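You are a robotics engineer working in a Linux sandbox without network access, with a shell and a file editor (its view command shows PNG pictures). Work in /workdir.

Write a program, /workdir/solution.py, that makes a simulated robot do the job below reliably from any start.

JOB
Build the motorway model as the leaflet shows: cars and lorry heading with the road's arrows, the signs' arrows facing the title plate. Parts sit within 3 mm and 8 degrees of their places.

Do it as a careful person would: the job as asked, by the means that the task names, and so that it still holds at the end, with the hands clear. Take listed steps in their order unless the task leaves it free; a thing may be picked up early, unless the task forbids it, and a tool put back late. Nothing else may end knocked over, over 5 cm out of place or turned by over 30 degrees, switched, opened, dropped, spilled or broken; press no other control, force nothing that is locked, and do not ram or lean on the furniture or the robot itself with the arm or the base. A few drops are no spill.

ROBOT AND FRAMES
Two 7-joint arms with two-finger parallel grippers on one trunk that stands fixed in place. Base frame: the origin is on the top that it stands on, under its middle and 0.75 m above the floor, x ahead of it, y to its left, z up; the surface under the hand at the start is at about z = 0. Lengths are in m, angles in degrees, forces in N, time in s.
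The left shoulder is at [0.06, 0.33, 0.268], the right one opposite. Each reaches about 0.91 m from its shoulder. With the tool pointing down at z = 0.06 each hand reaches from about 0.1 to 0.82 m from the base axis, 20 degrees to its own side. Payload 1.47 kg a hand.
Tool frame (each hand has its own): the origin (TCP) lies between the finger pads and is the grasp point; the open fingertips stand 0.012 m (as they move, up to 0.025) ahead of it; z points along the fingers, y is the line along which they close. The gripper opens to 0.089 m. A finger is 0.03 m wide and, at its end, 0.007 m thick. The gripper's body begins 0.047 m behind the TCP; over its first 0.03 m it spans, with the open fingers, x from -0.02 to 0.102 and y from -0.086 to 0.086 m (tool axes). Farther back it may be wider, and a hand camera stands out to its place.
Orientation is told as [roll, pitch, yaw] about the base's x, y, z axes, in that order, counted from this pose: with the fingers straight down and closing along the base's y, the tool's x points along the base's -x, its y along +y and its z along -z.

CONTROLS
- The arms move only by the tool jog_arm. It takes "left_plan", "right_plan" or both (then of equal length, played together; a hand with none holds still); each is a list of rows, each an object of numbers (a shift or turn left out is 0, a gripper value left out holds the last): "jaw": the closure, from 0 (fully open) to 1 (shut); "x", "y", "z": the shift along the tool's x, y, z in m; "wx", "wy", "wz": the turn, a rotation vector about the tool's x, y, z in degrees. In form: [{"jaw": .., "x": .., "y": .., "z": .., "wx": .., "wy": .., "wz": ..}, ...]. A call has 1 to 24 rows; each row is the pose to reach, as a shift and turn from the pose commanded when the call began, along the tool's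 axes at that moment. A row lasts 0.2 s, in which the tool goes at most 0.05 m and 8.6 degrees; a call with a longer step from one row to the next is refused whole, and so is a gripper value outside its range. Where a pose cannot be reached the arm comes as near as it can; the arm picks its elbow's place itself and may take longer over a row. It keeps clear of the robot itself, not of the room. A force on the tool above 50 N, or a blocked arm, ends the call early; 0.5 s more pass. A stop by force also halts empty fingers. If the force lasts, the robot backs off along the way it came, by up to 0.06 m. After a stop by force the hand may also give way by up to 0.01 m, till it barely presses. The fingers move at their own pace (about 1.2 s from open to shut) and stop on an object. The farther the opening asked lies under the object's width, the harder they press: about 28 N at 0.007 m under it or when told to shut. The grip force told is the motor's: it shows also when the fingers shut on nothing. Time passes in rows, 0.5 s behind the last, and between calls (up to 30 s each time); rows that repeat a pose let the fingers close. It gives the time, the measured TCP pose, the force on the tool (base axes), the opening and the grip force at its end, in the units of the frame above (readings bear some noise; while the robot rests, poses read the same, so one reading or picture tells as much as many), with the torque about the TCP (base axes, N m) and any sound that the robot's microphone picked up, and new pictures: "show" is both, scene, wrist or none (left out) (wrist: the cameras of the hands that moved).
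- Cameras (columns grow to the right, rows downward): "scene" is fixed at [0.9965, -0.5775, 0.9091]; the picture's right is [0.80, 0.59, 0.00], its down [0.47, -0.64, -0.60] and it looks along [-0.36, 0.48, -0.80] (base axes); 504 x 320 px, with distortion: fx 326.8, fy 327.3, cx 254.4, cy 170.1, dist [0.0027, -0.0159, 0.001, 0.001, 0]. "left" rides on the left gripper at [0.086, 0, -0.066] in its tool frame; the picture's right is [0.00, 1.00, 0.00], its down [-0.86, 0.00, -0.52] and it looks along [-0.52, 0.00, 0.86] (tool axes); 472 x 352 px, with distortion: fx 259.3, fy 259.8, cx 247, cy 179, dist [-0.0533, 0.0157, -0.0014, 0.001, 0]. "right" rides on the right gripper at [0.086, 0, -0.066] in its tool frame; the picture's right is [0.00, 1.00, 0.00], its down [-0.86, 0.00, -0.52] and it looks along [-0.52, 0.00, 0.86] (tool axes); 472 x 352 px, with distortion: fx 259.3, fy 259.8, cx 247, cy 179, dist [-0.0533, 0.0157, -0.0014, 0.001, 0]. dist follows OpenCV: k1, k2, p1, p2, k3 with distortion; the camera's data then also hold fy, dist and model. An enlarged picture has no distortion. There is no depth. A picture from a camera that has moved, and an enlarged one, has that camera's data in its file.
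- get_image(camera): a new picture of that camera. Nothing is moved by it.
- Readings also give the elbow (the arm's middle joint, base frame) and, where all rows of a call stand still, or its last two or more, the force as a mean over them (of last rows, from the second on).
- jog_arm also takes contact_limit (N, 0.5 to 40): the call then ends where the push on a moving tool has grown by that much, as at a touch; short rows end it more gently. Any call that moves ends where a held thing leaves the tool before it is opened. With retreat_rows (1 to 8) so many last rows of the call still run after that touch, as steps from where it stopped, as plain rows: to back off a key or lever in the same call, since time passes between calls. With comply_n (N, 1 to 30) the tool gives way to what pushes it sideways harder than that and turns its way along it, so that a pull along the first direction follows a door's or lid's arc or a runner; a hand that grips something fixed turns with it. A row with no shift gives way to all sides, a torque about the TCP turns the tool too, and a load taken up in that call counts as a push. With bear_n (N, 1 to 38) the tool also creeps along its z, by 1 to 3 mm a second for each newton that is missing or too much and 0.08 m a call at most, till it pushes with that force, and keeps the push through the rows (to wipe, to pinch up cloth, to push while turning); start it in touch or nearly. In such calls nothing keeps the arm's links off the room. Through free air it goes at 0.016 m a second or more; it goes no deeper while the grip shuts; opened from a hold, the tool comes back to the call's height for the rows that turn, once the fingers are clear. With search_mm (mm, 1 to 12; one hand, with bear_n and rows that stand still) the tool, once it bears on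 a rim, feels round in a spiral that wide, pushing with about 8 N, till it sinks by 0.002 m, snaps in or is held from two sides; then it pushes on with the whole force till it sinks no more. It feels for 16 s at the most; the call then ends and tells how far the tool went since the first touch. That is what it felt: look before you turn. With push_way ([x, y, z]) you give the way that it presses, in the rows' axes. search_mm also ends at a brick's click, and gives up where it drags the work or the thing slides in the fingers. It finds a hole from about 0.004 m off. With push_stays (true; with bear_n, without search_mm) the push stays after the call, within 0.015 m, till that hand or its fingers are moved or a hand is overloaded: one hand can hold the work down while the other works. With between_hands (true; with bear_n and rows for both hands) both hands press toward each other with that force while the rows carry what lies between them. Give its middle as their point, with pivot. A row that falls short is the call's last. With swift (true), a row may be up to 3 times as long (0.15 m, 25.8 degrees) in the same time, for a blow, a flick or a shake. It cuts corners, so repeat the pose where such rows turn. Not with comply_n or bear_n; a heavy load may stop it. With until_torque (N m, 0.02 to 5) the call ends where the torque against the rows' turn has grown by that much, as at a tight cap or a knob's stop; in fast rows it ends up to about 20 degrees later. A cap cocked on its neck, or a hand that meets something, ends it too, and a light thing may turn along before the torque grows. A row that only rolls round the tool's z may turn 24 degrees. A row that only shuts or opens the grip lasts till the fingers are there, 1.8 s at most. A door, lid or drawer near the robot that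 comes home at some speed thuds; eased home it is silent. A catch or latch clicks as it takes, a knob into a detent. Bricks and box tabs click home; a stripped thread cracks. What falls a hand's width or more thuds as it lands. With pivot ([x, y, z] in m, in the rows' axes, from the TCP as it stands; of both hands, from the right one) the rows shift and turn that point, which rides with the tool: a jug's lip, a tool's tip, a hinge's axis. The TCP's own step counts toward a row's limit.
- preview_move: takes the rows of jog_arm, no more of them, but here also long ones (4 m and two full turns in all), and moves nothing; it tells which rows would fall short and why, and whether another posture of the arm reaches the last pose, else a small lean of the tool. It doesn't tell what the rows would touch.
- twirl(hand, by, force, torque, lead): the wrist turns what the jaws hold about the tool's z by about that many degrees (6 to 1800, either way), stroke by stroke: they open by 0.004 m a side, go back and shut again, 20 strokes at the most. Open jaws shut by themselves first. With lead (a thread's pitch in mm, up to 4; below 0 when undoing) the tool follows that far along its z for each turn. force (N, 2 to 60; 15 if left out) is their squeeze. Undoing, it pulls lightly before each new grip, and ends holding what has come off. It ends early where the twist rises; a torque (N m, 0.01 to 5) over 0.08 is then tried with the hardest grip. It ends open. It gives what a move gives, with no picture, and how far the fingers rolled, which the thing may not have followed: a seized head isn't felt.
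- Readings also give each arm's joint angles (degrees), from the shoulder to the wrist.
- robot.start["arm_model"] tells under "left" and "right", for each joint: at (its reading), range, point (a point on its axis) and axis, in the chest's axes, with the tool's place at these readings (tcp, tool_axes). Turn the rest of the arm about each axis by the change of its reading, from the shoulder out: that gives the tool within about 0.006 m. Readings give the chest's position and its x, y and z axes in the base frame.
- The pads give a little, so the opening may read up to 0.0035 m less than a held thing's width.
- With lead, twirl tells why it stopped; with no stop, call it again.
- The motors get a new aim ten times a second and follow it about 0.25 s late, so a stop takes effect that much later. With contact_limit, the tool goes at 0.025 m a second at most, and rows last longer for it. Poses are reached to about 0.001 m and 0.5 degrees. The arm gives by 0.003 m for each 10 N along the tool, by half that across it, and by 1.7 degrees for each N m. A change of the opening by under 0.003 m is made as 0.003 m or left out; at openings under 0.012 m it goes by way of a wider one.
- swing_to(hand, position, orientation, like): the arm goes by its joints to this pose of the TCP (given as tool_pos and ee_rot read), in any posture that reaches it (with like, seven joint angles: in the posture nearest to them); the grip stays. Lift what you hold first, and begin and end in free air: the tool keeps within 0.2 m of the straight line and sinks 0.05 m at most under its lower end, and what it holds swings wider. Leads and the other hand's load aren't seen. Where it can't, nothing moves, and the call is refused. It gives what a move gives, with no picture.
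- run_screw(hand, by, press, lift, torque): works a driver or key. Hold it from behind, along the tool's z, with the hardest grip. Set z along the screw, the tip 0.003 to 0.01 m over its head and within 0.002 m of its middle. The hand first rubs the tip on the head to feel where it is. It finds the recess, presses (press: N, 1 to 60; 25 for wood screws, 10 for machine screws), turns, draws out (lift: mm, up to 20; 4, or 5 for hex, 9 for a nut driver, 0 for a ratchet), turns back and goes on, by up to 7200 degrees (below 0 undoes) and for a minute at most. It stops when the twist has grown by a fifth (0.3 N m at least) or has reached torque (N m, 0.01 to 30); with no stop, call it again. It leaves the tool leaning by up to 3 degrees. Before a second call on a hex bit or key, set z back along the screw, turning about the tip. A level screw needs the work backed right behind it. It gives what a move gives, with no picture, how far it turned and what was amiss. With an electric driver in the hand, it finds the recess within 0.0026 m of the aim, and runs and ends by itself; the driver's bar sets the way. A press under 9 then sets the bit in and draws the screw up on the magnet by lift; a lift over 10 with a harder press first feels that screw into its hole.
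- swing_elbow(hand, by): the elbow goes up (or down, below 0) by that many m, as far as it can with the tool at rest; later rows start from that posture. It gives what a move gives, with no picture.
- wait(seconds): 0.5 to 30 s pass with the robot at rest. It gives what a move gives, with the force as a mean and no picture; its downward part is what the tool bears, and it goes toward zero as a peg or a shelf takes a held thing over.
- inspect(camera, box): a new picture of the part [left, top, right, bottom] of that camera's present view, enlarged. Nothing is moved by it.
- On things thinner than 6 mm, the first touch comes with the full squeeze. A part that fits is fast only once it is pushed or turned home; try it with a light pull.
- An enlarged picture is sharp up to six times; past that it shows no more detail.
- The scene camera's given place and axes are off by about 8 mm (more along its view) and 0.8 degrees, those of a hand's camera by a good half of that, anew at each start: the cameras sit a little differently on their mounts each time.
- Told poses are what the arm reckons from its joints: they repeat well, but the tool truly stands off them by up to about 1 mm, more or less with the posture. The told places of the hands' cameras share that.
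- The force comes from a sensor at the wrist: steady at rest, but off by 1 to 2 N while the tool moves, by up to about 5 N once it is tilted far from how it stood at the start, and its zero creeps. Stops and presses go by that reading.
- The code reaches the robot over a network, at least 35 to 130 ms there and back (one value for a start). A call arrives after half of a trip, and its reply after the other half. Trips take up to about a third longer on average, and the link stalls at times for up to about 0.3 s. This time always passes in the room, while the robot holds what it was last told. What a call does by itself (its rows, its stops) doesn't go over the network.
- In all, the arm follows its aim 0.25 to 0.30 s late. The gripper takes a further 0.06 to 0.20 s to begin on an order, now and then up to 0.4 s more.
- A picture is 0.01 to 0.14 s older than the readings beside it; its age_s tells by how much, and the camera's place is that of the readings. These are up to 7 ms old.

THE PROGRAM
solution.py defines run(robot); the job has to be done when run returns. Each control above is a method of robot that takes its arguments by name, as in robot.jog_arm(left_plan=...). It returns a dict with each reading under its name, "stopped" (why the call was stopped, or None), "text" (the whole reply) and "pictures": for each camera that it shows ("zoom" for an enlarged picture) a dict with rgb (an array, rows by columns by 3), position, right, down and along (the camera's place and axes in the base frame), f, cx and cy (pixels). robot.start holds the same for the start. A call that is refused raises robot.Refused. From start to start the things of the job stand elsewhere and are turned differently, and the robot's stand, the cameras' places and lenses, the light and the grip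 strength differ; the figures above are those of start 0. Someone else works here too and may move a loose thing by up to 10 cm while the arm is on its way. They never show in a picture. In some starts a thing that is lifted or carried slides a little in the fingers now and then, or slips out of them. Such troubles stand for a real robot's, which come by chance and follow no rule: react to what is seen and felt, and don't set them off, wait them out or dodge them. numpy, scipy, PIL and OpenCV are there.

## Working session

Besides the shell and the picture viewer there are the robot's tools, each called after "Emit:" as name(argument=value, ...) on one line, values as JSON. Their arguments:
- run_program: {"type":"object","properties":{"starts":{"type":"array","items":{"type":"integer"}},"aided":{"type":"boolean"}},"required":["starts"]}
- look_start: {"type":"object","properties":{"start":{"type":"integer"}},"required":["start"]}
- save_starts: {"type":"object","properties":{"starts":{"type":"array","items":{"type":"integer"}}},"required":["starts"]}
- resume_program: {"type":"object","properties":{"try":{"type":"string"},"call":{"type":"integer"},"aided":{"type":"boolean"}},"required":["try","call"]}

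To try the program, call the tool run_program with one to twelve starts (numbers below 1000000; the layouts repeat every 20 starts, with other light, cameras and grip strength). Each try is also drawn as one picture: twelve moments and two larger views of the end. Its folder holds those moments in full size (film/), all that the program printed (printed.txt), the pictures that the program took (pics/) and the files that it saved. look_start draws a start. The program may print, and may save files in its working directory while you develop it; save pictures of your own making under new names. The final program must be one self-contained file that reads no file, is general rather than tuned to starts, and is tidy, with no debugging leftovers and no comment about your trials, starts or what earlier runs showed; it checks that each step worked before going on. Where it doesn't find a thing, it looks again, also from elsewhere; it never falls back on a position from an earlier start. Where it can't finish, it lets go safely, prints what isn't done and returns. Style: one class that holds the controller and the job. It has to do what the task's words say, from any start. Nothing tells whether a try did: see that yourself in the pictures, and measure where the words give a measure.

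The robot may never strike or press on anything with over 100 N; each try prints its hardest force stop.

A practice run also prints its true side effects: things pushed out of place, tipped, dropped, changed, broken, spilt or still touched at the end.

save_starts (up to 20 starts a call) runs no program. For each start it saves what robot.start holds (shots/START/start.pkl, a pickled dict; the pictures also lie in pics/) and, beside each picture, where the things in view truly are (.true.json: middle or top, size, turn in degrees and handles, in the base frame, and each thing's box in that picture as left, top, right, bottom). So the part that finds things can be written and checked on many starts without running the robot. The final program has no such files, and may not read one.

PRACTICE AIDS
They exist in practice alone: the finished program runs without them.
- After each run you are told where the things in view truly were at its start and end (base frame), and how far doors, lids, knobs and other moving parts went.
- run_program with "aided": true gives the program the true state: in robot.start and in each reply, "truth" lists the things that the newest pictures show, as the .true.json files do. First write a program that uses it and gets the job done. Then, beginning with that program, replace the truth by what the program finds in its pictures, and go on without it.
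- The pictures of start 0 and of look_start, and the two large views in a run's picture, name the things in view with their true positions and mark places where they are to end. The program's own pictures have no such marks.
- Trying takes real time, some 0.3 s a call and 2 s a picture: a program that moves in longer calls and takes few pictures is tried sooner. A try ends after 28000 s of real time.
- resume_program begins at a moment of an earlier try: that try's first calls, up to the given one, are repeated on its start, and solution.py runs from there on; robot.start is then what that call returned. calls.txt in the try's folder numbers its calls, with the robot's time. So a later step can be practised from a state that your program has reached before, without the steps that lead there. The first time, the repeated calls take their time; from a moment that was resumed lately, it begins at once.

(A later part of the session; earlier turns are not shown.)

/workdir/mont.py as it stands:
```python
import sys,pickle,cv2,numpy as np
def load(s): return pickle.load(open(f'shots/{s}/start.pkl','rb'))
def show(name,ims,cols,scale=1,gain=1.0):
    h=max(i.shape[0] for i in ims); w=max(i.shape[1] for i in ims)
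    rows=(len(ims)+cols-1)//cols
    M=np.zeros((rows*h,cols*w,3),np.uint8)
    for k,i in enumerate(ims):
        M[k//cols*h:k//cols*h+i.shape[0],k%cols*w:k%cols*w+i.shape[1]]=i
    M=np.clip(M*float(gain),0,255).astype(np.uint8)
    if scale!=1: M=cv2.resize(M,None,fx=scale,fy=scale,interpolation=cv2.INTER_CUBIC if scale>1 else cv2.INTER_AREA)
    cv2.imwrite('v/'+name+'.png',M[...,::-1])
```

```bash
cd /workdir && for r in 009_start20 009_start23; do echo == $r; sed 's/stop: stopped.*changed by as much.*/stop: touch/' runs/$r/printed.txt | cut -c1-150 | grep -v "^  ways\|^-- call" | head -130; done
```

```text
== 009_start20
 leaf 0.42 (340.6 -77.8 2.0 | 60.0 0.0 90.1) mat (499.2 -21.6 6.0 | 0.0 0.0 0.9)
 cal right sup 0.81 (499.0 -2.4 22.0 | 0.0 0.0 90.3) (0.1 -5.9 5.1 | -0.6 -0.2 -0.2)
 cal right sup 0.84 (501.9 0.7 22.0 | 0.0 0.0 90.2) (-0.8 -3.2 8.2 | -0.6 -0.2 -0.2)
 cal right sup 0.86 (501.8 0.9 22.1 | -0.0 0.0 90.0) (-0.2 -2.8 8.2 | -0.6 -0.3 -0.1)
 cal right sup 0.84 (501.8 0.7 22.1 | -0.0 0.0 90.0) (-0.3 -2.7 8.1 | -0.6 -0.3 -0.1)
 cal left sup 0.84 (501.8 0.7 22.1 | -0.0 0.0 90.1) (3.5 2.9 -6.2 | -0.5 -0.4 0.3)
 cal left sup 0.86 (501.8 0.6 22.1 | -0.0 0.0 90.1) (3.6 3.1 -6.6 | -0.5 -0.4 0.3)
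 cal left sup 0.84 (502.1 0.4 22.1 | 0.0 0.0 90.0) (2.8 2.9 -6.9 | -0.4 -0.4 0.4)
 cal left sup 0.85 (502.1 0.2 22.1 | 0.0 0.0 90.0) (2.7 3.0 -7.0 | -0.4 -0.4 0.4)
 mat 0.44 (522.3 -0.5 6.0 | 0.0 0.0 -0.0) leaf (338.1 -75.4 2.0 | 60.0 0.0 89.7)
 mat 0.50 (522.3 -0.6 6.0 | 0.0 0.0 -0.0) leaf (338.1 -75.4 2.0 | 60.0 0.0 89.7)
 find 21 views 56s: hedge 438,328,9/0, hedge 383,232,3/0, hedge 304,236,168/0, white car 610,179,-167/0, yellow car 587,326,29/0, red car 705,67,153/8
 find 13 views 2s: container 709,287,32/90
 recheck p35 0.75 (0.4 -0.1 0.0 | 0.0 -0.0 0.0)
Setback: no pose to go to
 ident hedge 1 looks (439.0 328.1 5.9 | -0.0 -0.1 9.7)
Setback: no pose to go to
 ident hedge 0 looks (384.0 232.3 6.0 | -0.0 -0.0 3.6)
Setback: no pose to go to
 ident hedge 0 looks (304.5 235.6 0.1 | 0.0 0.0 168.2)
t182 p36 plan hedge left cost 1.0 w16 tilt 0>0  0.3s
 recheck p36 0.72 (0.6 0.1 -0.0 | -0.0 0.0 -0.0)
 load w16.0 firm 0.48 slid 0.51 (-0.2 -0.3 0.2 | 0.2 0.0 0.1)
 base sup 0.85 (-0.9 -0.8 0.5 | -0.1 0.1 -0.0)
  #126 jog_arm {'contact_limit': 5} z 59.2 F [0.3, 0.0, 0.3] stop: touch
 lowered 7.6 [0.7 0.4]
  #127 jog_arm {'bear_n': 9.0} z 59.2 F [-2.1, 2.3, 9.7] stop: None
 load w16.0 firm 0.57 slid 0.60 (-0.1 0.1 0.1 | 0.0 0.0 0.0)
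 base sup 0.85 (-0.1 0.1 0.5 | -0.0 0.1 0.0)
 load w16.0 firm 0.55 slid 0.57 (-0.0 0.0 0.1 | 0.2 0.0 0.0)
 base sup 0.85 (0.1 -0.2 0.4 | -0.1 0.1 0.0)
  #137 jog_arm {'contact_limit': 5} z 59.2 F [0.4, 0.1, 0.6] stop: touch
 lowered 7.9 [-0.  -0.5]
  #138 jog_arm {'bear_n': 9.0, 'search_mm': 3} z 51.3 F [0.2, 0.8, 0.7] stop: stopped in row 8 (left hand): it sank and bears again, or is held from t
 let go [-2.2  4.   0. ]
 base sup 0.87 (2.0 0.7 0.3 | -0.0 0.1 -0.5)
 sits hedge True home 0.66 (-0.3 -0.2 0.0 | 0.1 -0.0 0.1) other 0.67 (-8.4 -0.3 8.3 | 0.7 91.1 0.8)
t225 p41 plan hedge left cost 1.1 w16 tilt 0>0  0.1s
 recheck p41 0.71 (0.6 0.0 0.1 | -0.0 0.1 -0.1)
 load w16.0 firm 0.73 slid 0.72 (-0.3 -0.5 0.6 | -0.6 -0.1 0.0)
 base sup 0.84 (0.0 0.1 0.5 | -0.1 0.1 0.0)
  #158 jog_arm {'contact_limit': 5} z 59.1 F [0.0, 0.6, 0.6] stop: touch
 lowered 7.8 [ 0.5 -0.1]
  #159 jog_arm {'bear_n': 9.0} z 59.0 F [-0.9, 2.5, 8.4] stop: None
 load w16.0 firm 0.74 slid 0.75 (-0.1 0.1 0.1 | 0.1 -0.0 -0.1)
 base sup 0.83 (-0.0 0.0 0.6 | -0.1 0.1 -0.0)
 load w16.0 firm 0.71 slid 0.73 (-0.0 0.1 0.1 | -0.1 -0.0 -0.0)
 base sup 0.84 (0.0 -0.1 0.4 | -0.1 0.1 -0.0)
  #169 jog_arm {'contact_limit': 5} z 59.0 F [-0.2, 0.5, 0.8] stop: touch
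 lowered 8.0 [ 0.4 -0.6]
  #170 jog_arm {'bear_n': 9.0, 'search_mm': 3} z 50.7 F [-0.8, 0.7, 0.7] stop: stopped in row 8 (left hand): it sank and bears again, or is held from 
 let go [-0.6  4.1 -0.3]
 base sup 0.85 (2.4 -0.2 0.4 | -0.1 0.1 -0.0)
 sits hedge True home 0.69 (-0.2 -0.0 0.0 | -0.0 -0.0 -0.3) other 0.69 (7.6 -0.2 7.7 | -0.8 -88.9 0.3)
t265 p46 plan hedge left cost 3.3 w16 tilt 0>0  0.2s
 recheck p46 0.70 (-0.5 -0.2 -0.1 | -0.0 0.0 -0.0)
 load w16.0 firm 0.69 slid 0.70 (0.2 0.2 0.4 | 0.6 0.1 0.1)
 base sup 0.86 (0.3 0.2 0.5 | -0.1 0.0 0.1)
  #190 jog_arm {'contact_limit': 5} z 57.5 F [0.1, 0.2, 0.0] stop: touch
 lowered 6.1 [-1.2  0.4]
  #191 jog_arm {'bear_n': 9.0} z 51.3 F [-4.0, 3.1, 9.5] stop: None
 let go [-0.4  0.4 -0.1]
 base sup 0.87 (-0.1 -0.2 0.4 | -0.0 0.1 -0.1)
 sits hedge True home 0.70 (-0.1 -0.1 -0.0 | 0.1 -0.0 -0.7) other 0.69 (-0.1 -0.4 15.9 | 1.1 179.3 1.9)
 recheck p49 0.64 (0.2 -0.3 0.0 | 0.1 0.1 0.8)
 ident white car 1 looks (610.3 180.0 6.0 | -0.1 0.0 -167.9)
t298 p50 plan white car left cost 1.0 w18 tilt 0>0  0.2s
 recheck p50 0.63 (0.8 0.4 0.1 | 0.1 -0.0 0.3)
 load w18.0 firm 0.58 slid 0.58 (-0.3 -1.1 0.4 | 0.6 -0.1 0.1)
 base sup 0.85 (-0.3 -0.2 0.3 | -0.0 0.0 -0.1)
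  #214 jog_arm {'contact_limit': 5} z 56.4 F [-0.3, 0.6, 0.5] stop: touch
 lowered 6.9 [-0.2  0.5]
  #215 jog_arm {'bear_n': 9.0} z 50.8 F [-0.1, 0.5, 0.3] stop: None
 let go [ 0.5 -0.2  1.3]
 base sup 0.88 (-1.0 -1.3 0.3 | -0.0 0.0 0.2)
 sits white car True home 0.60 (0.1 0.2 0.0 | -0.1 -0.0 -0.1) other 0.64 (0.1 1.8 3.0 | -0.7 1.1 -0.4)
 ident yellow car 0 looks (587.9 326.5 6.4 | -0.1 0.0 29.6)
t325 p53 plan yellow car left cost 0.9 w18 tilt 0>0  0.3s
 recheck p53 0.66 (1.0 -0.1 -0.4 | 0.1 -0.0 0.4)
 load w18.0 firm 0.50 slid 0.49 (-0.1 -0.1 0.3 | 0.2 0.1 0.5)
 base sup 0.88 (0.3 -0.0 0.4 | -0.0 0.0 -0.0)
  #235 jog_arm {'contact_limit': 5} z 55.6 F [-0.5, 0.4, 0.1] stop: touch
 lowered 5.8 [-0.5  0.6]
  #236 jog_arm {'bear_n': 9.0} z 49.9 F [-3.9, 3.2, 9.2] stop: None
 let go [ 0.2 -0.4  0.1]
 base sup 0.89 (-1.3 -1.4 0.3 | -0.0 0.0 0.1)
 sits yellow car True home 0.65 (0.1 0.1 0.0 | -0.0 0.0 -0.8) other 0.73 (0.2 1.7 14.6 | 179.1 -1.0 -0.2)
 find 1 views 0s: red car 704,67,-160/89
 recheck p56 0.42 (-0.1 -0.3 -0.3 | -1.7 -0.4 0.5)
 find 1 views 0s: red car 704,67,-160/89
 recheck p57 0.42 (0.0 0.0 -0.0 | -0.0 -0.1 -0.0)
 find 1 views 0s: red car 704,65,80/90
 recheck p58 0.45 (-0.1 2.4 -0.5 | 2.8 -0.3 -0.2)
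 find 1 views 0s: red car 703,66,13/90
 recheck p59 0.43 (-0.1 -1.2 -0.4 | -0.2 -0.1 0.2)
 ident red car 4 looks (695.5 64.9 8.6 | 177.0 -89.9 11.5)
solution.py:1142: UserWarning: Gimbal lock detected. Setting third angle to zero since it is not possible to uniquely determine all angles.
  move = self.plan(place)
t373 p60 plan red car left cost 14.4 w44 tilt 0>0 STAGE (590.9 399.4 15.0 | 0.0 -90.0 0.0) 0.9s
 recheck p60 0.71 (-0.3 -0.7 1.8 | -0.9 0.1 -0.0)
 load w44.0 firm 0.60 slid 0.60 (0.0 0.3 -0.4 | -0.0 -0.5 0.1)
 lowered 0.2 [ 0.5 -0.3]
 let go [ 0.5 -0.3  0.2]
 recheck p62 0.67 (1.5 -1.2 -2.2 | 0.4 -0.6 -0.2)
t402 p63 plan red car left cost 24.0 w44 tilt 0>0 STAGE (530.8 219.4 15.0 | 0.0 -90.0 0.0) 0.7s
 recheck p63 0.67 (-0.1 -0.1 0.0 | -0.2 0.1 0.0)
 load w44.0 firm 0.65 slid 0.63 (0.3 0.2 0.4 | -0.1 -0.5 0.1)
 lowered 0.4 [ 0.3 -0.5]
 let go [ 0.3 -0.5  0.4]
 recheck p65 0.60 (1.6 -1.5 -1.3 | 0.1 -0.5 -0.1)
t425 p66 plan red car left cost 33.7 w44 tilt 15>50 STAGE (465.4 201.2 9.2 | -0.0 -25.0 30.0) 0.8s
 recheck p66 0.66 (0.2 0.4 -1.1 | -0.8 0.8 0.6)
 load w44.0 firm 0.66 slid 0.66 (0.7 -0.3 -0.5 | 0.0 0.2 -0.1)
 lowered -0.4 [-0.1 -0. ]
 let go [-0.1 -0.  -0.4]
 recheck p68 0.52 (5.0 -0.3 -0.0 | -0.0 -0.1 -0.7)
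 ident red car 0 looks (466.8 201.7 6.0 | -0.0 -0.1 29.3)
t452 p69 plan red car left cost 1.2 w18 tilt 0>0  0.0s
 recheck p69 0.60 (-1.1 -0.4 -0.0 | 0.0 0.1 0.8)
 load w18.0 firm 0.55 slid 0.54 (0.2 1.1 0.6 | 0.4 -0.1 0.2)
 base sup 0.84 (0.1 0.0 0.3 | -0.1 0.1 0.0)
  #330 jog_arm {'contact_limit': 5} z 57.1 F [0.3, 0.2, 0.5] stop: touch
 lowered 7.7 [ 0.3 -0.2]
  #331 jog_arm {'bear_n': 9.0} z 57.2 F [-1.9, 1.4, 8.3] stop: None
 load w18.0 firm 0.53 slid 0.53 (0.1 -0.1 0.2 | 0.0 -0.1 0.2)
 base sup 0.84 (-0.0 0.1 0.4 | -0.0 0.1 0.0)
 load w18.0 firm 0.54 slid 0.54 (-0.1 0.1 -0.0 | 0.1 -0.1 0.1)
 base sup 0.85 (-0.1 -0.0 0.4 | -0.0 0.1 0.0)
  #341 jog_arm {'contact_limit': 5} z 57.4 F [0.1, 0.1, 0.7] stop: touch
 lowered 8.0 [-0.   0.2]
== 009_start23
 leaf 0.48 (304.7 -62.5 2.0 | 60.0 0.0 79.8) mat (533.8 13.3 6.0 | 0.0 0.0 -0.2)
 cal left sup 0.87 (500.7 5.0 22.0 | -0.0 -0.0 90.0) (0.0 -0.4 1.5 | 0.4 -0.0 -0.0)
 cal left sup 0.84 (502.2 0.6 22.0 | 0.0 -0.0 89.9) (-4.3 1.3 2.0 | 0.5 -0.0 0.1)
 cal left sup 0.86 (502.0 0.6 22.0 | -0.0 -0.0 89.9) (-4.2 1.2 1.8 | 0.5 -0.0 0.1)
 cal left sup 0.85 (502.0 0.4 22.0 | 0.0 -0.0 89.9) (-4.6 1.1 1.9 | 0.5 0.0 0.0)
 cal right sup 0.88 (502.0 0.4 22.0 | 0.0 -0.0 89.9) (-0.8 0.3 -0.0 | -0.2 -0.1 0.2)
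 cal right sup 0.88 (502.1 0.6 22.0 | -0.0 -0.0 89.9) (-0.2 -0.2 -0.1 | -0.2 -0.1 0.2)
 cal right sup 0.89 (502.2 0.5 22.0 | -0.0 -0.0 90.0) (-0.5 -0.2 -0.1 | -0.3 -0.1 0.2)
 cal right sup 0.86 (502.3 0.6 22.1 | -0.0 -0.0 90.0) (-0.5 -0.0 -0.0 | -0.3 -0.1 0.2)
 mat 0.46 (522.8 2.5 6.0 | 0.0 0.0 -0.0) leaf (301.7 -62.4 2.0 | 60.0 -0.0 79.5)
 mat 0.51 (522.7 0.3 6.0 | 0.0 0.0 0.1) leaf (301.7 -62.4 2.0 | 60.0 -0.0 79.5)
 find 21 views 53s: hedge 440,357,64/0, hedge 365,252,81/0, hedge 444,241,49/0, white car 603,454,87/0, yellow car 579,360,-97/0, red car 494,367,173/
 recheck p22 0.84 (-0.5 0.1 -0.5 | -0.0 0.0 -0.3)
 recheck p23 0.83 (0.3 -0.1 -0.0 | -0.0 0.0 0.8)
 ident hedge 2 looks (439.9 357.5 6.0 | 0.0 -0.0 64.6)
 recheck p24 0.86 (-0.4 -0.3 -0.2 | -0.0 0.1 -0.4)
 ident hedge 1 looks (365.2 252.6 6.0 | 0.1 0.1 81.8)
 ident hedge 0 looks (444.3 241.5 6.1 | 0.1 -0.0 49.0)
t150 p25 plan hedge left cost 1.0 w16 tilt 0>0  0.3s
 recheck p25 0.85 (-0.9 0.2 -0.0 | -0.0 -0.0 0.1)
 load w16.0 firm 0.61 slid 0.64 (0.2 0.2 0.2 | -0.1 0.1 -0.2)
 base sup 0.84 (-0.9 -0.1 0.4 | -0.0 -0.0 -0.0)
  #95 jog_arm {'contact_limit': 5} z 57.6 F [-0.5, 0.2, 0.5] stop: touch
 lowered 6.1 [-0.1  0.1]
  #96 jog_arm {'bear_n': 9.0} z 51.3 F [-2.6, 1.4, 8.2] stop: None
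 let go [ 0.3 -0.5 -0.2]
 base sup 0.85 (-0.2 -0.6 0.3 | -0.0 -0.0 0.1)
 sits hedge True home 0.66 (-0.4 -0.2 -0.0 | -0.0 -0.1 -0.2) other 0.70 (-8.2 -0.6 8.0 | 0.5 88.1 -0.0)
t177 p28 plan hedge left cost 1.0 w16 tilt 0>0  0.1s
 recheck p28 0.85 (-0.7 0.2 -0.0 | -0.0 0.0 -0.1)
 load w16.0 firm 0.61 slid 0.63 (0.2 0.1 0.3 | 0.7 0.1 0.0)
 base sup 0.85 (0.1 0.2 0.4 | -0.1 -0.0 0.0)
  #116 jog_arm {'contact_limit': 5} z 57.3 F [-0.2, 0.4, -0.3] stop: touch
 lowered 5.9 [-0.3  0.1]
  #117 jog_arm {'bear_n': 9.0} z 51.1 F [-3.6, 3.0, 8.2] stop: None
 let go [ 0.1 -0.1 -0.3]
 base sup 0.87 (-0.4 -0.2 0.3 | -0.1 -0.1 0.0)
 sits hedge True home 0.67 (-0.3 0.0 0.2 | 0.0 -0.0 -0.2) other 0.68 (-0.3 -0.4 17.0 | 0.2 179.1 0.0)
t205 p31 plan hedge left cost 1.1 w16 tilt 0>0  0.0s
 recheck p31 0.86 (-0.9 0.4 0.1 | 0.1 -0.2 -0.3)
 load w16.0 firm 0.64 slid 0.64 (0.4 0.4 0.4 | 0.3 0.1 -0.3)
 base sup 0.86 (0.1 -0.1 0.3 | -0.1 -0.1 0.1)
  #137 jog_arm {'contact_limit': 5} z 57.6 F [-0.6, 0.3, -0.1] stop: touch
 lowered 6.2 [-0.3  0.3]
  #138 jog_arm {'bear_n': 9.0} z 51.0 F [0.1, 0.1, 1.5] stop: None
 let go [ 0.4 -0.3 -0.4]
 base sup 0.89 (-0.6 -0.9 0.2 | -0.0 -0.1 -0.2)
 sits hedge True home 0.69 (-0.1 0.1 0.1 | 0.0 0.0 0.1) other 0.69 (7.7 -0.0 8.2 | 0.4 -88.6 -0.3)
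 find 1 views 1s: white car -
 recheck p34 0.33 -
Setback: the white car is not to be seen where it was
 find 2 views 1s: white car -
 find 4 views 3s: white car -
  refused swing_to it found no way there; nothing moved
Setback: the right arm did not get there: it found no way there; nothing moved
 find 14 views 10s: white car 618,452,-102/14
 ident white car 0 looks (619.6 451.8 6.6 | 0.1 -0.2 -102.0)
t314 p55 plan white car left cost 2.3 w18 tilt 0>0  0.2s
 find 1 views 1s: white car 620,451,-101/0
 recheck p55 0.41 (0.1 0.8 -0.7 | -0.2 0.4 0.8)
 load w16.0 firm 0.09 slid 0.40 (-0.5 -5.2 -2.3 | -17.8 -0.0 0.2)
 base sup 0.87 (-0.1 -0.4 0.4 | -0.0 -0.1 -0.1)
 load w16.0 firm 0.34 slid 0.46 (-0.0 0.3 0.1 | -0.6 -0.1 -0.1)
 base sup 0.87 (-0.4 0.4 0.5 | 0.0 -0.1 0.1)
  #231 jog_arm {'contact_limit': 5} z 66.7 F [0.1, 0.2, 0.7] stop: touch
 lowered 14.4 [1.4 0.1]
  #232 jog_arm {'bear_n': 9.0} z 66.8 F [-2.2, 2.4, 8.8] stop: None
 load w16.0 firm 0.26 slid 0.47 (-0.0 -2.7 -1.6 | -7.7 0.1 0.1)
 base sup 0.87 (0.0 -0.0 0.3 | 0.0 -0.1 -0.0)
 load w16.0 firm 0.51 slid 0.51 (0.1 0.1 -0.0 | -0.0 0.1 0.1)
 base sup 0.85 (-0.0 -0.1 0.4 | 0.0 -0.1 0.0)
  #242 jog_arm {'contact_limit': 5} z 69.5 F [-0.4, 0.1, 0.3] stop: touch
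 lowered 16.2 [0.5 0. ]
  #243 jog_arm {'bear_n': 9.0, 'search_mm': 3} z 68.9 F [-4.4, -0.9, 10.5] stop: None
 load w16.0 firm 0.33 slid 0.54 (-0.0 -4.5 -1.1 | -15.4 0.0 -0.1)
 base sup 0.60 (-2.3 0.2 0.4 | -0.0 -0.1 1.0)
 load w16.0 firm 0.37 slid 0.45 (0.1 0.2 0.1 | -0.2 0.0 0.0)
 base sup 0.55 (-1.0 0.9 0.6 | -0.0 -0.1 0.3)
  #253 jog_arm {'contact_limit': 5} z 65.2 F [-0.5, 0.2, 1.9] stop: touch
 lowered 12.4 [0.4 1.3]
  #254 jog_arm {'bear_n': 9.0, 'search_mm': 5} z 59.5 F [0.1, -0.4, 0.9] stop: stopped in row 8 (left hand): it sank and bears again, or is held from 
Setback: the white car does not go onto its peg
t400 p62 plan white car left cost 13.2 w18 tilt -1>41 STAGE (402.5 180.1 6.0 | 0.0 0.0 0.0) 0.1s
 load w18.0 firm 0.22 slid 0.35 (0.3 -2.7 -5.3 | -15.1 0.1 -0.1)
 load w18.0 firm 0.33 slid 0.37 (0.2 0.1 -0.1 | 0.2 0.1 0.0)
  #267 jog_arm {'contact_limit': 5} z 41.6 F [-0.2, 0.2, 1.4] stop: touch
 lowered 3.1 [0.6 0.8]
 let go [0.6 0.8 3.1]
 find 1 views 1s: white car 401,169,178/174
 recheck p64 0.37 (-0.4 -9.0 12.5 | 1.8 179.6 -8.5)
Setback: the white car does not lie as it did
 find 1 views 1s: white car 402,172,178/0
 recheck p65 0.30 (-0.5 3.7 15.1 | 174.6 -0.0 0.0)
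Setback: the white car does not lie as it did
 ident white car 0 looks (402.6 172.9 6.0 | -0.1 0.0 178.7)
t422 p66 plan white car left cost 1.3 w18 tilt 0>0  0.0s
 recheck p66 0.66 (0.4 0.6 -0.0 | 0.1 -0.1 -0.3)
 load w18.0 firm 0.65 slid 0.66 (0.3 0.1 0.2 | 0.5 0.1 -0.0)
 base sup 0.43 (2.4 2.2 0.4 | -0.1 -0.1 2.0)
  #290 jog_arm {'contact_limit': 5} z 57.6 F [-0.6, 0.1, 0.9] stop: touch
 lowered 7.9 [ 1.  -0.1]
  #291 jog_arm {'bear_n': 9.0} z 57.4 F [-1.5, 1.4, 8.8] stop: None
 load w18.0 firm 0.65 slid 0.72 (0.0 -0.1 0.1 | -0.0 0.0 -0.1)
 base sup 0.47 (-0.2 0.2 0.3 | -0.0 -0.1 0.1)
 load w18.0 firm 0.68 slid 0.68 (0.0 -0.0 0.0 | 0.1 0.0 -0.1)
 base sup 0.47 (-0.0 -0.1 0.4 | -0.0 -0.1 -0.0)
  #301 jog_arm {'contact_limit': 5} z 57.7 F [-0.4, 0.0, 1.1] stop: touch
 lowered 8.1 [ 0.4 -0.2]
  #302 jog_arm {'bear_n': 9.0, 'search_mm': 3} z 49.8 F [-0.2, -0.3, 0.6] stop: stopped in row 8 (left hand): it sank and bears again, or is held from
 let go [-3.8 -0.9  0.2]
 base sup 0.47 (-0.3 -0.0 0.7 | -0.1 -0.1 -0.0)
 sits white car False home 0.43 (0.5 -0.2 -0.1 | 0.0 0.1 0.1) other 0.66 (0.7 -3.3 -0.1 | 0.4 -0.4 0.4)
 base sup 0.46 (0.0 -0.0 0.3 | 0.0 -0.1 0.0)
 sits white car True home 0.40 (0.5 -0.1 0.0 | 0.0 0.1 0.4) other 0.61 (0.8 -0.3 2.1 | 1.4 -0.5 0.8)
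 ident yellow car 0 looks (579.6 359.9 6.1 | -0.1 -0.0 -97.2)
t475 p72 plan yellow car left cost 1.0 w18 tilt 0>0  0.3s
 recheck p72 0.77 (0.1 0.1 -0.1 | 0.1 0.0 0.2)
 load w18.0 firm 0.41 slid 0.41 (-0.3 0.4 -0.1 | -0.2 -0.1 0.0)
 base sup 0.48 (-0.0 -0.1 0.5 | 0.0 -0.1 -0.0)
  #327 jog_arm {'contact_limit': 5} z 58.1 F [-0.2, -0.1, 0.7] stop: touch
 lowered 8.0 [ 0.7 -0.8]
  #328 jog_arm {'bear_n': 9.0} z 58.0 F [-2.0, 1.3, 8.5] stop: None
 load w18.0 firm 0.43 slid 0.44 (-0.0 0.1 0.1 | 0.0 -0.0 -0.0)
 base sup 0.45 (-0.1 0.7 0.3 | 0.0 -0.1 -0.0)
 load w18.0 firm 0.43 slid 0.43 (-0.0 0.0 0.1 | 0.1 -0.0 0.0)
 base sup 0.48 (-0.1 -0.2 0.4 | 0.0 -0.1 0.0)
  #338 jog_arm {'contact_limit': 5} z 57.9 F [-0.4, 0.2, 0.5] stop: touch
 lowered 8.0 [ 0.6 -0.4]
  #339 jog_arm {'bear_n': 9.0, 'search_mm': 3} z 50.2 F [-0.2, 0.1, 0.7] stop: stopped in row 8 (left hand): it sank and bears again, or is held from 
 let go [-3.6 -4.6  0.3]
```

```bash
cd /workdir && cat fake.py; cat dev.py | head -80; nproc; free -g
```

```text
from dev import *
import dev
from truth import things
from mont import load
import copy
COL={k:np.array(v[0],float) for k,v in PAINTS.items()}; COL['mat']=np.array([105.,88,68]); COL['table']=np.array([165.,175,188]); COL['white']=np.array([175.,185,190])
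_build=dev.build
def keep(solids,marks=(),*a,**k):
    r=_build(solids,marks,*a,**k); r.solids=list(solids); r.marks=list(marks); return r
dev.build=keep
DIRS=unit(np.array([d for d in product((-1,0,1),repeat=3) if any(d)],float))
def faces(shape):
    if not hasattr(shape,'faces'):
        shape.faces=[]
        for b in shape.solids:
            P=b.corners if b.rounding==0 else (b.corners[:,None]+b.rounding*DIRS).reshape(-1,3)
            h=ConvexHull(P); shape.faces.append((P[h.simplices],h.equations[:,:3],b.colour))
    return shape.faces
def render(items,cam,f,c,size,rng):
    S=2; im=np.zeros((size[1]*S,size[0]*S,3),np.uint8)+110; back=inverse(cam); L=unit(np.array([.3,.4,1]))
    def poly(P,col):
        if (P[:,2]<.01).all(): return
        if (P[:,2]<.01).any():
            Q=[]
            for a,b in zip(P,np.roll(P,-1,0)):
                if a[2]>=.01: Q.append(a)
                if (a[2]>=.01)!=(b[2]>=.01): Q.append(a+(b-a)*(.01-a[2])/(b[2]-a[2]))
            P=np.array(Q)
        u=(P[:,:2]/P[:,2:]*f+c+.5)*S-.5
        if (u.max(0)<0).any() or (u.min(0)>np.array(size)*S).any(): return
        cen=u.mean(0); u=u-.35*np.sign(u-cen)*(np.abs(u-cen)>.5)
        cv2.fillPoly(im,[np.round(np.clip(u,-1e5,1e5)*16).astype(np.int32)],[float(x) for x in col],cv2.LINE_8,4)
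    todo=[]
    for shape,pose,layer in items:
        T=back@pose; d0=np.linalg.norm(middle_of(shape,T))
        for k,(tri,n,col) in enumerate(faces(shape)):
            lay=layer if layer>=9 or k==0 else 9
            todo.append((lay,-np.linalg.norm(carry(T,tri.reshape(-1,3).mean(0)[None])) if lay==9 and layer<9 else -d0,carry(pose,tri.reshape(-1,3))[:,2].mean(),len(todo),shape,T,pose,k))
    for lay,_,_,_,shape,T,pose,k in sorted(todo,key=lambda t:t[:4]):
        tri,n,col=shape.faces[k]; P=carry(T,tri.reshape(-1,3)).reshape(-1,3,3); nn=n@T[:3,:3].T
        sh=.72+.38*(n@pose[:3,:3].T@L)
        for j in np.flatnonzero((nn*P[:,0]).sum(1)<0): poly(P[j],COL[col]*sh[j])
        for m in shape.marks:
            if not inside(shape.planes[k],m.corners.mean(0)[None],.6*MM)[0]: continue
            C=m.corners
            if len(C)==2: a=np.cross(unit(C[1]-C[0]),m.normal)*.9*MM; C=np.array([C[0]+a,C[1]+a,C[1]-a,C[0]-a])
            Q=carry(T,C)
            if (T[:3,:3]@m.normal)@Q[0]<0: poly(Q,COL[m.colour]*(.72+.38*(pose[:3,:3]@m.normal@L))*(1.3 if m.colour=='grey' else 1))
    im=cv2.resize(im,size,interpolation=cv2.INTER_AREA).astype(np.float32)
    return np.clip(cv2.GaussianBlur(im,(0,0),.5)+rng.normal(0,1.5,im.shape),0,255).astype(np.uint8)
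class Refused(Exception): pass
class Fake:
    Refused=Refused
    def __init__(s,k,trouble=0,seed=0):
        s.rng=rng=np.random.default_rng(k+100*seed); s.trouble=trouble; st=load(k); s.K=dev.kit(); s.t=0; s.npic=0; s.ncall=0; s.events=[]
        T=things(k); B=[t for t in T if t['name']=='base'][0]
        sy=-.3 if k in(4,8,14,15,17,18) else {6:-.05,7:.05,13:-.05,19:-.05}.get(k,0); sx=-.05*(k==19)
        s.base=shift(*B['centre'][:2],.022)@turn('z',B['yaw']); s.mat=shift(.522+sx,sy,.006)
        s.sh=dict(base=dev.model_base(dev.base_pegs()),mat=dev.work_mat(),leaf=dev.leaflet(),table=keep([block('table',900,2400,(-30,0))],(),50,100),pegs=keep(dev.base_pegs()))
        s.leaf=shift(0,0,.002)@pickle.load(open('/workdir/leaves.pkl','rb'))[k]; s.table=shift(.27+sx,0,0)
        s.rack=np.array([[(.05+sx,-.75+sy,0),(.275+sx,-.45+sy,.16)],[(.05+sx,-.75+sy,0),(.25+sx,-.55+sy,.28)],[(.48+sx,-.74+sy,0),(.62+sx,-.6+sy,.04)]])
        s.parts=[]
        for t in T:
            if t['name'] not in s.K: continue
            kd=s.K[t['name']]; c=np.array(t['centre'])
            R=turn('z',t['yaw'])@(kd.rests[1] if t['tilt']>60 else np.eye(4))
            if 1<t['tilt']<60:
                d=c[:2]-s.mat[:2,3]; ax=np.argmax(np.abs(d)-[.16,.44]); R=turn('yx'[ax],t['tilt']*np.sign(d[ax])*(1,-1)[ax])@R
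            P=frame(c-middle_of(kd.shape,R))@R
            if not 1<t['tilt']<60: P[2,3]+=s.floor(c[None])[0]-carry(P,kd.shape.corners)[:,2].min()
            s.parts.append(Record(name=t['name'],kind=kd,shape=kd.shape,pose=P,home=None))
        for n in ['beam','blue sign','green sign','orange sign']+['lamp']*(2-sum(p.name=='lamp' for p in s.parts)):
            kd=s.K[n]
            while True:
                c=np.array([rng.uniform(.39,.47 if n=='beam' else .66)+sx,rng.uniform(-.42,-.17)+sy,.006]); P=frame(c)@turn('z',rng.uniform(0,360))
                if s.free(kd.shape,P,.025): break
            s.parts.append(Record(name=n,kind=kd,shape=kd.shape,pose=P,home=None))
        for n,kd in s.K.items():
            if 'sign' in n: kd.shape.marks.append(patch('white','-y',-1.5,oblong(0,27,4,18)))
            elif kd.mark or 'car' in n: kd.shape.marks.append(patch('dark','-z',0,oblong(0,0,6.7,16.7)))
        s.places=[Record(name=n,pose=shift(x*MM,y*MM,z*MM)@turn('z',a)) for step in STEPS for n,x,y,z,a in step]
        s.arms={h:arm_model(st,h) for h in HANDS}
        for a in s.arms.values():
            a.q=a.zero.copy(); a.pose=a.tool.copy(); a.w=.089; a.lens=nudged(np.eye(4),np.r_[rng.normal(0,.003,3),rng.normal(0,.005,3)]); a.load=None
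        s.st=st; s.start=dict(st,**s.reply(None)); s.start['pictures']=dict(st['pictures'],scene=s.pic('scene'))
    def free(s,shape,P,gap,but=None):
        c=carry(P,shape.cloud)
        return all(box_gap(carry(inverse(q),c),b).min()>gap for q,b in [(p.pose,p.shape.box) for p in s.parts if p is not but]+[(s.base,s.sh['base'].box),(s.leaf,LEAFLET_BULK),(np.eye(4),s.rack)])
    def floor(s,P):
        h=np.zeros(len(P))
        for T,half,z in((s.mat,(.16,.44),.006),(s.base,(.13,.13),.022)): h[(np.abs(carry(inverse(T),P)[:,:2])<half).all(1)]=z
        return h
    def reply(s,stopped):
        r=dict(stopped=stopped,t=s.t,text='',pictures={}); s.ncall+=1
        for h,a in s.arms.items():
            r.update({h+'_tool_pos':a.pose[:3,3].round(4).tolist(),h+'_ee_rot':Rotation.from_matrix((a.pose@DOWN)[:3,:3]).as_euler('xyz',degrees=True).round(1).tolist(),h+'_joint angles':np.degrees(a.q).round(1).tolist(),h+'_grip_width':a.w,h+'_ft_force':[0,0,0],h+'_moment':[0,0,0],h+'_gripper_force':0})
        return r
    def pic(s,h,box=None):
        p=s.st['pictures'][h]; size=p['rgb'].shape[1::-1]; f=p['f']; c=np.array([p['cx'],p['cy']]); s.npic+=1
        if box: z=size[0]/(box[2]-box[0]); f*=z; c=(c-box[:2])*z
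        told=camera_pose(p) if h=='scene' else s.arms[h].pose@s.arms[h].mount
        cam=told@(s.arms[h].lens if h!='scene' else nudged(np.eye(4),np.array([.005,-.005,.008,.008,-.008,.004])))
        it=[(s.sh['table'],s.table,0),(s.sh['mat'],s.mat,1),(s.sh['base'],s.base,2),(s.sh['leaf'],s.leaf,3)]+[(q.shape,q.pose,11 if h!='scene' and q is s.arms[h].load else 9) for q in s.parts]
        if h!='scene':
            w=s.arms[h].w/MM; tip=fingertip(w*MM)/MM
            it.append((keep([block('dark',30,sorted((k*w/2,k*(w/2+8))),(tip-50,tip)) for k in(1,-1)],(),30,50),s.arms[h].pose,10))
        return dict(rgb=render(it,cam,f,c,size,s.rng),f=f,cx=c[0],cy=c[1],position=told[:3,3],right=told[:3,0],down=told[:3,1],along=told[:3,2])
    def get_image(s,camera): return dict(pictures={camera:s.pic(camera)})
    def inspect(s,camera,box): return dict(pictures={'zoom':s.pic(camera,box)})
    def wait(s,seconds): s.t+=seconds; return s.reply(None)
    def note(s,txt):
        if txt not in s.events[-3:]: s.events.append(txt); print('   !!',txt)
    def seat_of(s,p):
        for pl in s.places:
            if pl.name!=p.name: continue
            for G in s.base@pl.pose@p.kind.turns:
                o=offset(G,p.pose)
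                if np.linalg.norm(o[:2])<.012 and o[2]<.02 and np.linalg.norm(o[3:])<.3:
                    e=np.linalg.norm((carry(p.pose,p.shape.box[0]*[.9,.9,0])-carry(G,p.shape.box[0]*[.9,.9,0]))[:,:2],axis=1).max() if p.name=='beam' else np.linalg.norm(o[:2])
                    return G,o[2],e,pl
        return None
    def step(s,a,q,pose,guard):
        a.q,a.pose=q,pose
        if a.load: a.load.pose=pose@a.held
        if np.abs(q[2])>1.7: s.flips=getattr(s,'flips',0)+1
        B=gripper(a.w); back=inverse(pose); pts=carry(pose,lattice(B))
        for p in s.parts:
            if p is not a.load and np.linalg.norm(p.pose[:3,3]-pose[:3,3])<.35:
                if gripper_gap(carry(back@p.pose,p.shape.cloud),B).min()==0: s.note('gripper hits '+p.name)
                if a.load and not s.seat_of(a.load) and overlap(a.load.shape,a.load.pose,p.shape,p.pose)>0: s.note('load hits '+p.name)
        if (pts[:,2]<s.floor(pts)).any(): s.note('gripper hits floor')
        if box_gap(carry(inverse(s.leaf),pts),LEAFLET_BULK).min()==0 : s.note('hits leaflet')
        if box_gap(carry(inverse(s.leaf),links(a,q[None])[0]),s.sh['leaf'].box).min()<.048: s.note(a.name+' link hits leaflet')
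        if box_gap(pts,s.rack).min()==0: s.note('hits rack/cloth')
        if a.load and guard:
            st=s.seat_of(a.load); c=carry(a.load.pose,a.load.shape.corners)
            if st: return st[1]<(0 if st[2]<.0006 else .005 if st[2]<.0016 else a.load.kind.peg_height)
            return (c[:,2]<s.floor(c)).any()
    def settle(s,p,rest=None):
        if rest is None:
            R=[r@t for r in p.kind.rests for t in p.kind.turns]+([r@t for r in p.kind.rests for t in p.kind.alike] if p.kind.mark else [])
            rest=max(R,key=lambda r:r[2,:3]@p.pose[2,:3]); up=Rotation.align_vectors([UP],[p.pose[:3,:3]@rest[2,:3]])[0].as_matrix(); rest=frame(axes=up@p.pose[:3,:3])
        m=middle_of(p.shape,p.pose); p.pose=shift(m[0],m[1],s.floor(m[None])[0])@resting(p.shape,rest)
    def disturb(s,a):
        r=s.rng
        if s.trouble and a.load and r.random()<.05*s.trouble:
            d=shift(r.normal(0,.003),0,abs(r.normal(0,.003)))@turn('y',r.normal(0,6)); a.held=d@a.held; a.load.pose=a.pose@a.held; print('   ~~ slide',pp(d))
        if s.trouble and a.load and r.random()<.03*s.trouble:
            p=a.load; a.load=None; a.w=0; P=p.pose
            while True:
                p.pose=shift(*r.normal(0,.06,2))@P; s.settle(p,turn('z',r.uniform(0,360))@p.kind.rests[r.integers(len(p.kind.rests))])
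                if s.free(p.shape,p.pose,.005,p) and p.pose[0,3]<.7: break
            print('   ~~ dropped',p.name,pp(p.pose)); return 'the held thing left the tool'
        L=[p for p in s.parts if p.home is None and all(p is not b.load for b in s.arms.values())]
        if s.trouble and L and not a.load and r.random()<.04*s.trouble:
            p=min(L,key=lambda p:np.linalg.norm(p.pose[:2,3]-a.pose[:2,3])); P=p.pose
            for _ in range(50):
                p.pose=shift(*r.uniform(-.07,.07,2))@P; s.settle(p)
                if s.free(p.shape,p.pose,.015,p) and p.pose[0,3]<.7: print('   ~~ moved',p.name,pp(p.pose)); break
            else: p.pose=P
    def swing_to(s,hand,position,orientation,like):
        a=s.arms[hand]; T=frame(position,Rotation.from_euler('xyz',orientation,degrees=True).as_matrix())@DOWN
        q,c=reach(a,T[None],np.radians(like)); 
        if not np.isfinite(c[0]): raise Refused('no')
        n=int(np.abs(q[0]-a.q).max()/.08)+2; s.t+=.8+np.degrees(np.abs(q[0]-a.q).max())/50; Q=np.linspace(a.q,q[0],n)
        for qq,P in zip(Q,forward(a,Q)[0]): s.step(a,qq,P,False)
        a.pose=T; return s.reply(s.disturb(a))
    def jog_arm(s,left_plan=None,right_plan=None,contact_limit=None,bear_n=None,search_mm=None,push_way=None,**kw):
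        a=s.arms['left' if left_plan else 'right']; rows=left_plan or right_plan; assert 1<=len(rows)<=24; T0=a.pose; s.t+=.5+.2*len(rows); prev=T0
        if bear_n:
            st=s.seat_of(a.load) if a.load else None
            if st and st[2]<(.0016 if not search_mm else .005):
                if search_mm: print('   search needed, off by %.1f'%(st[2]*1e3)); s.t+=5
                print('   pressed, off by %.1f'%(st[2]*1e3))
                a.pose=shift(*(st[0][:3,3]-a.load.pose[:3,3]))@a.pose; a.load.pose=st[0]; a.held=inverse(a.pose)@st[0]; a.q=reach(a,a.pose[None],a.q)[0][0]
            else: print('   press missed',st and st[1:3])
            return s.reply(None)
        for r in rows:
            T=nudged(T0,np.array([r.get(k,0) for k in('x','y','z','wx','wy','wz')])*np.repeat([1,np.pi/180],3)); d,an=apart(prev,T); assert d<=.05 and an<=8.6,(d,an)
            if contact_limit: s.t+=max(d/.025-.2,0)
            if d+an>1e-6:
                S=in_steps(prev,[T],.0005 if contact_limit and a.load else .01); Q,c=reach(a,S,a.q)
                if not np.isfinite(c).all(): s.note('jog falls short'); return s.reply(None)
                for q,P in zip(Q,S):
                    if s.step(a,q,P,contact_limit): return s.reply('touch')
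                if a.load: a.load.home=None
            prev=T
            if 'jaw' in r:
                w=.089*(1-r['jaw']); s.t+=1
                if w>a.w and a.load:
                    st=s.seat_of(a.load)
                    if st and st[1]<.004 and st[2]<.0016: a.load.pose=st[0]; a.load.home=st[3]
                    else: s.settle(a.load)
                    a.load=None
                if w<a.w:
                    for p in s.parts:
                        c=carry(inverse(a.pose)@p.pose,p.shape.skin); c=c[(np.abs(c[:,0])<.015)&(np.abs(c[:,1])<a.w/2)&(c[:,2]<fingertip(a.w))&(c[:,2]>-.03)]
                        if len(c) and r['jaw']==1:
                            Ra=(inverse(a.pose)@p.pose)[:3,:3]; y=Ra[:,np.argmax(np.abs(Ra[1]))]; y=y*np.sign(y[1])
                            fix=frame(axes=Rotation.align_vectors([[0,1,0]],[y])[0].as_matrix()) if p.name!='tree' else np.eye(4); fix=frame(c.mean(0))@fix@frame(-c.mean(0)); c=carry(fix,c)
                            a.held=shift(y=-(c[:,1].max()+c[:,1].min())/2)@fix@inverse(a.pose)@p.pose; w=np.ptp(c[:,1])-.001; a.load=p; p.pose=a.pose@a.held; break
                a.w=max(w,0)
        return s.reply(None)
if __name__=='__main__':
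    tr=float(sys.argv[2]) if len(sys.argv)>2 else 0; seed=int(sys.argv[3]) if len(sys.argv)>3 else 0
    for k in map(int,sys.argv[1].split(',')):
        r=Fake(k,tr,seed); t=time.time(); exec(open('/workdir/tail.py').read().split('#--run')[0],dev.__dict__)
        b=dev.Logged(r); b.run()
        print('== layout',k,'home',sum(p.home is not None for p in r.parts),'robot t %.0f cpu %.0f pics %d calls %d'%(r.t,time.time()-t,r.npic,r.ncall),r.events,'flipped steps',getattr(r,'flips',0))
import sys,glob,pickle,time
for _f in sorted(glob.glob('/workdir/src/*.py')): exec(compile(open(_f).read(),_f,'exec'))
from mont import show
from geo import logs,lab,ortho,tri,onz
np.set_printoptions(precision=3,suppress=True,linewidth=170)
def overlay(view,items,gain=1.3,scale=1):
    im=np.clip(view.rgb*gain,0,255).astype(np.uint8)
    if scale!=1: im=cv2.resize(im,None,fx=scale,fy=scale,interpolation=cv2.INTER_CUBIC)
    for it in items:
        l=outline(it[0],it[1],view)
        for p in l.pixels: cv2.circle(im,tuple((((p+.5)*scale-.5)*16).astype(int)),10,(255,0,255),-1,cv2.LINE_AA,4)
    return im
def shapefit(fn,P,free,poses,obs,vtrust,ptrust=None,spreads=(2,1,.6,.4,.3,.25),quiet=False,pprior=3.0):
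    """obs: list of [instance, view, correction(6)] ; returns P, poses"""
    P=dict(P); P0=dict(P); n=len(free); keys=list(poses); pose0=dict(poses); poses=dict(poses)
    for sp in spreads:
        S=fn(P); D=[]
        for k in free:
            Q=dict(P); Q[k]+=0.003; S2=fn(Q)
            j=cKDTree(np.c_[S2.points,S2.out*2e-4]).query(np.c_[S.points,S.out*2e-4])[1]
            d=(S2.points[j]-S.points)/0.003; d[np.linalg.norm(d,axis=1)>0.012]=0
            D.append((d,(S2.rounding[j]-S.rounding)/0.003))
        N=n+6*len(keys)+6*len(obs); H=np.zeros((N,N)); g=np.zeros(N); sup=[]
        for m,(key,v,c) in enumerate(obs):
            T=nudged(poses[key],c); l=outline(S,T,v)
            if len(l.index)==0: sup.append(0); continue
            sc=max(sp*MM*np.median(l.gain),.9); gap,w=match(v,l,S.brighter[l.index],sc)
            sup.append(np.mean(w*np.exp(-.5*(gap/sc)**2)))
            w=w/(1+(gap/(.8*sc))**2)**2/sc**2
            J=np.zeros((len(gap),N))
            for a,(d,dr) in enumerate(D):
                J[:,a]=(l.slope[:,:3]*d[l.index]).sum(1)+dr[l.index]*l.gain
            a=n+6*keys.index(key); J[:,a:a+6]=l.slope; b=n+6*len(keys)+6*m; J[:,b:b+6]=l.slope
            H+=J.T@(J*w[:,None]); g+=J.T@(w*gap)
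            H[b:b+6,b:b+6]+=vtrust; g[b:b+6]-=vtrust@c
        for m in range(len(obs)):
            b=n+6*len(keys)+6*m; H[b:b+6,b:b+6]+=np.eye(6)
        for a,k in enumerate(free): H[a,a]+=pprior**-2; g[a]+=(P0[k]-P[k])*pprior**-2
        for m,k in enumerate(keys):
            a=n+6*m; W=(ptrust or {}).get(k,np.linalg.inv(doubt(5,5))); H[a:a+6,a:a+6]+=W; g[a:a+6]+=W@offset(poses[k],pose0[k])
        C=np.linalg.inv(H); x=C@g
        for a,k in enumerate(free): P[k]+=x[a]
        for m,k in enumerate(keys): poses[k]=nudged(poses[k],x[n+6*m:n+6*m+6])
        for m,o in enumerate(obs): o[2]=o[2]+x[n+6*len(keys)+6*m:][:6]
    if not quiet: print(', '.join('%s=%.2f(%.2f)'%(k,P[k],C[a,a]**.5) for a,k in enumerate(free))); print('support',np.array(sup))
    return P,poses
def pp(T): return '%s rot %s'%(T[:3,3]*1e3,Rotation.from_matrix(T[:3,:3]).as_euler('xyz',degrees=True))
_L=None
def calview(k,i):
    global _L
    _L=_L or logs(); e=_L[k][i]; v=develop(e['pic']); C=pickle.load(open('/workdir/cal.pkl','rb')).get((k,e['cam']),np.eye(4)); v.told=v.pose; v.pose=v.told@C
    v.pic=dict(e['pic'],position=v.pose[:3,3],right=v.pose[:3,0],down=v.pose[:3,1],along=v.pose[:3,2]); return v
_K=None
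def KIT():
    global _K
    _K=_K or kit(); return _K
def rec(run,n):
    """view n of a dev run with the state at that time"""
    d=pickle.load(open(f'/workdir/runs/{run}/dev/{n:03d}.pkl','rb')); p=dict(d['pic'],rgb=cv2.imdecode(d['pic']['rgb'],1)); v=develop(p); a=d['arms'][d['cam']]
    v.tool=a['pose']; v.told=v.tool@a['mount']; v.pose=v.told@a['lens']; v.blockers=[(fingers(round(a['opening']/MM)),v.tool)]; v.d=d; v.a=a; v.raw=p['rgb']; v.number=n
    v.things=[(KIT()[q[0]].shape,q[1],q[0]) for q in d['parts'] if q[1] is not None]
    v.load=None if a['load'] is None else (KIT()[d['parts'][a['load']][0]].shape,v.tool@a['held'],d['parts'][a['load']][0])
    return v
def state(run,upto,at=None,keep=True):
    """a Builder with the views 1..upto of a run and the state believed at picture `at`"""
    r=Record(start=pickle.load(open(f'/workdir/runs/{run}/dev/start.pkl','rb')),Refused=KeyError); b=Builder(r)
    d=pickle.load(open(f'/workdir/runs/{run}/dev/{at or upto:03d}.pkl','rb')); b.base.pose,b.mat.pose,b.leaflet.pose=d['base'],d['mat'],d['leaflet']; b.lowest=OVER_PARTS
    A={a.name:a for a in b.arms}
    for a in b.arms: a.lens=d['arms'][a.name]['lens']
    for n in range(max(1,upto-35),upto+1):
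        v=rec(run,n); v.arm=A[v.d['cam']]; v.pose=v.told@v.arm.lens
        if v.load: v.blockers.append(v.load[:2])
        b.views.append(v)
    b.pictures=upto+1
    if keep:
        for p,q in zip(b.parts,d['parts']): p.pose=q[1]
    return b
def crop(v,S,P,s=3,pad=12,raw=False,size=None):
    u=project(v,carry(inverse(v.pose)@P,S.corners))[0]; lo=np.maximum(u.min(0)-pad,0).astype(int); hi=np.minimum(u.max(0)+pad,v.rgb.shape[1::-1]).astype(int)
    im=overlay(v,[] if raw else [(S,P)],1.4,s); return im[lo[1]*s:hi[1]*s,lo[0]*s:hi[0]*s]
2
               total        used        free      shared  buff/cache   available
Mem:               3           0           3           0           0           3
Swap:              0           0           0
```

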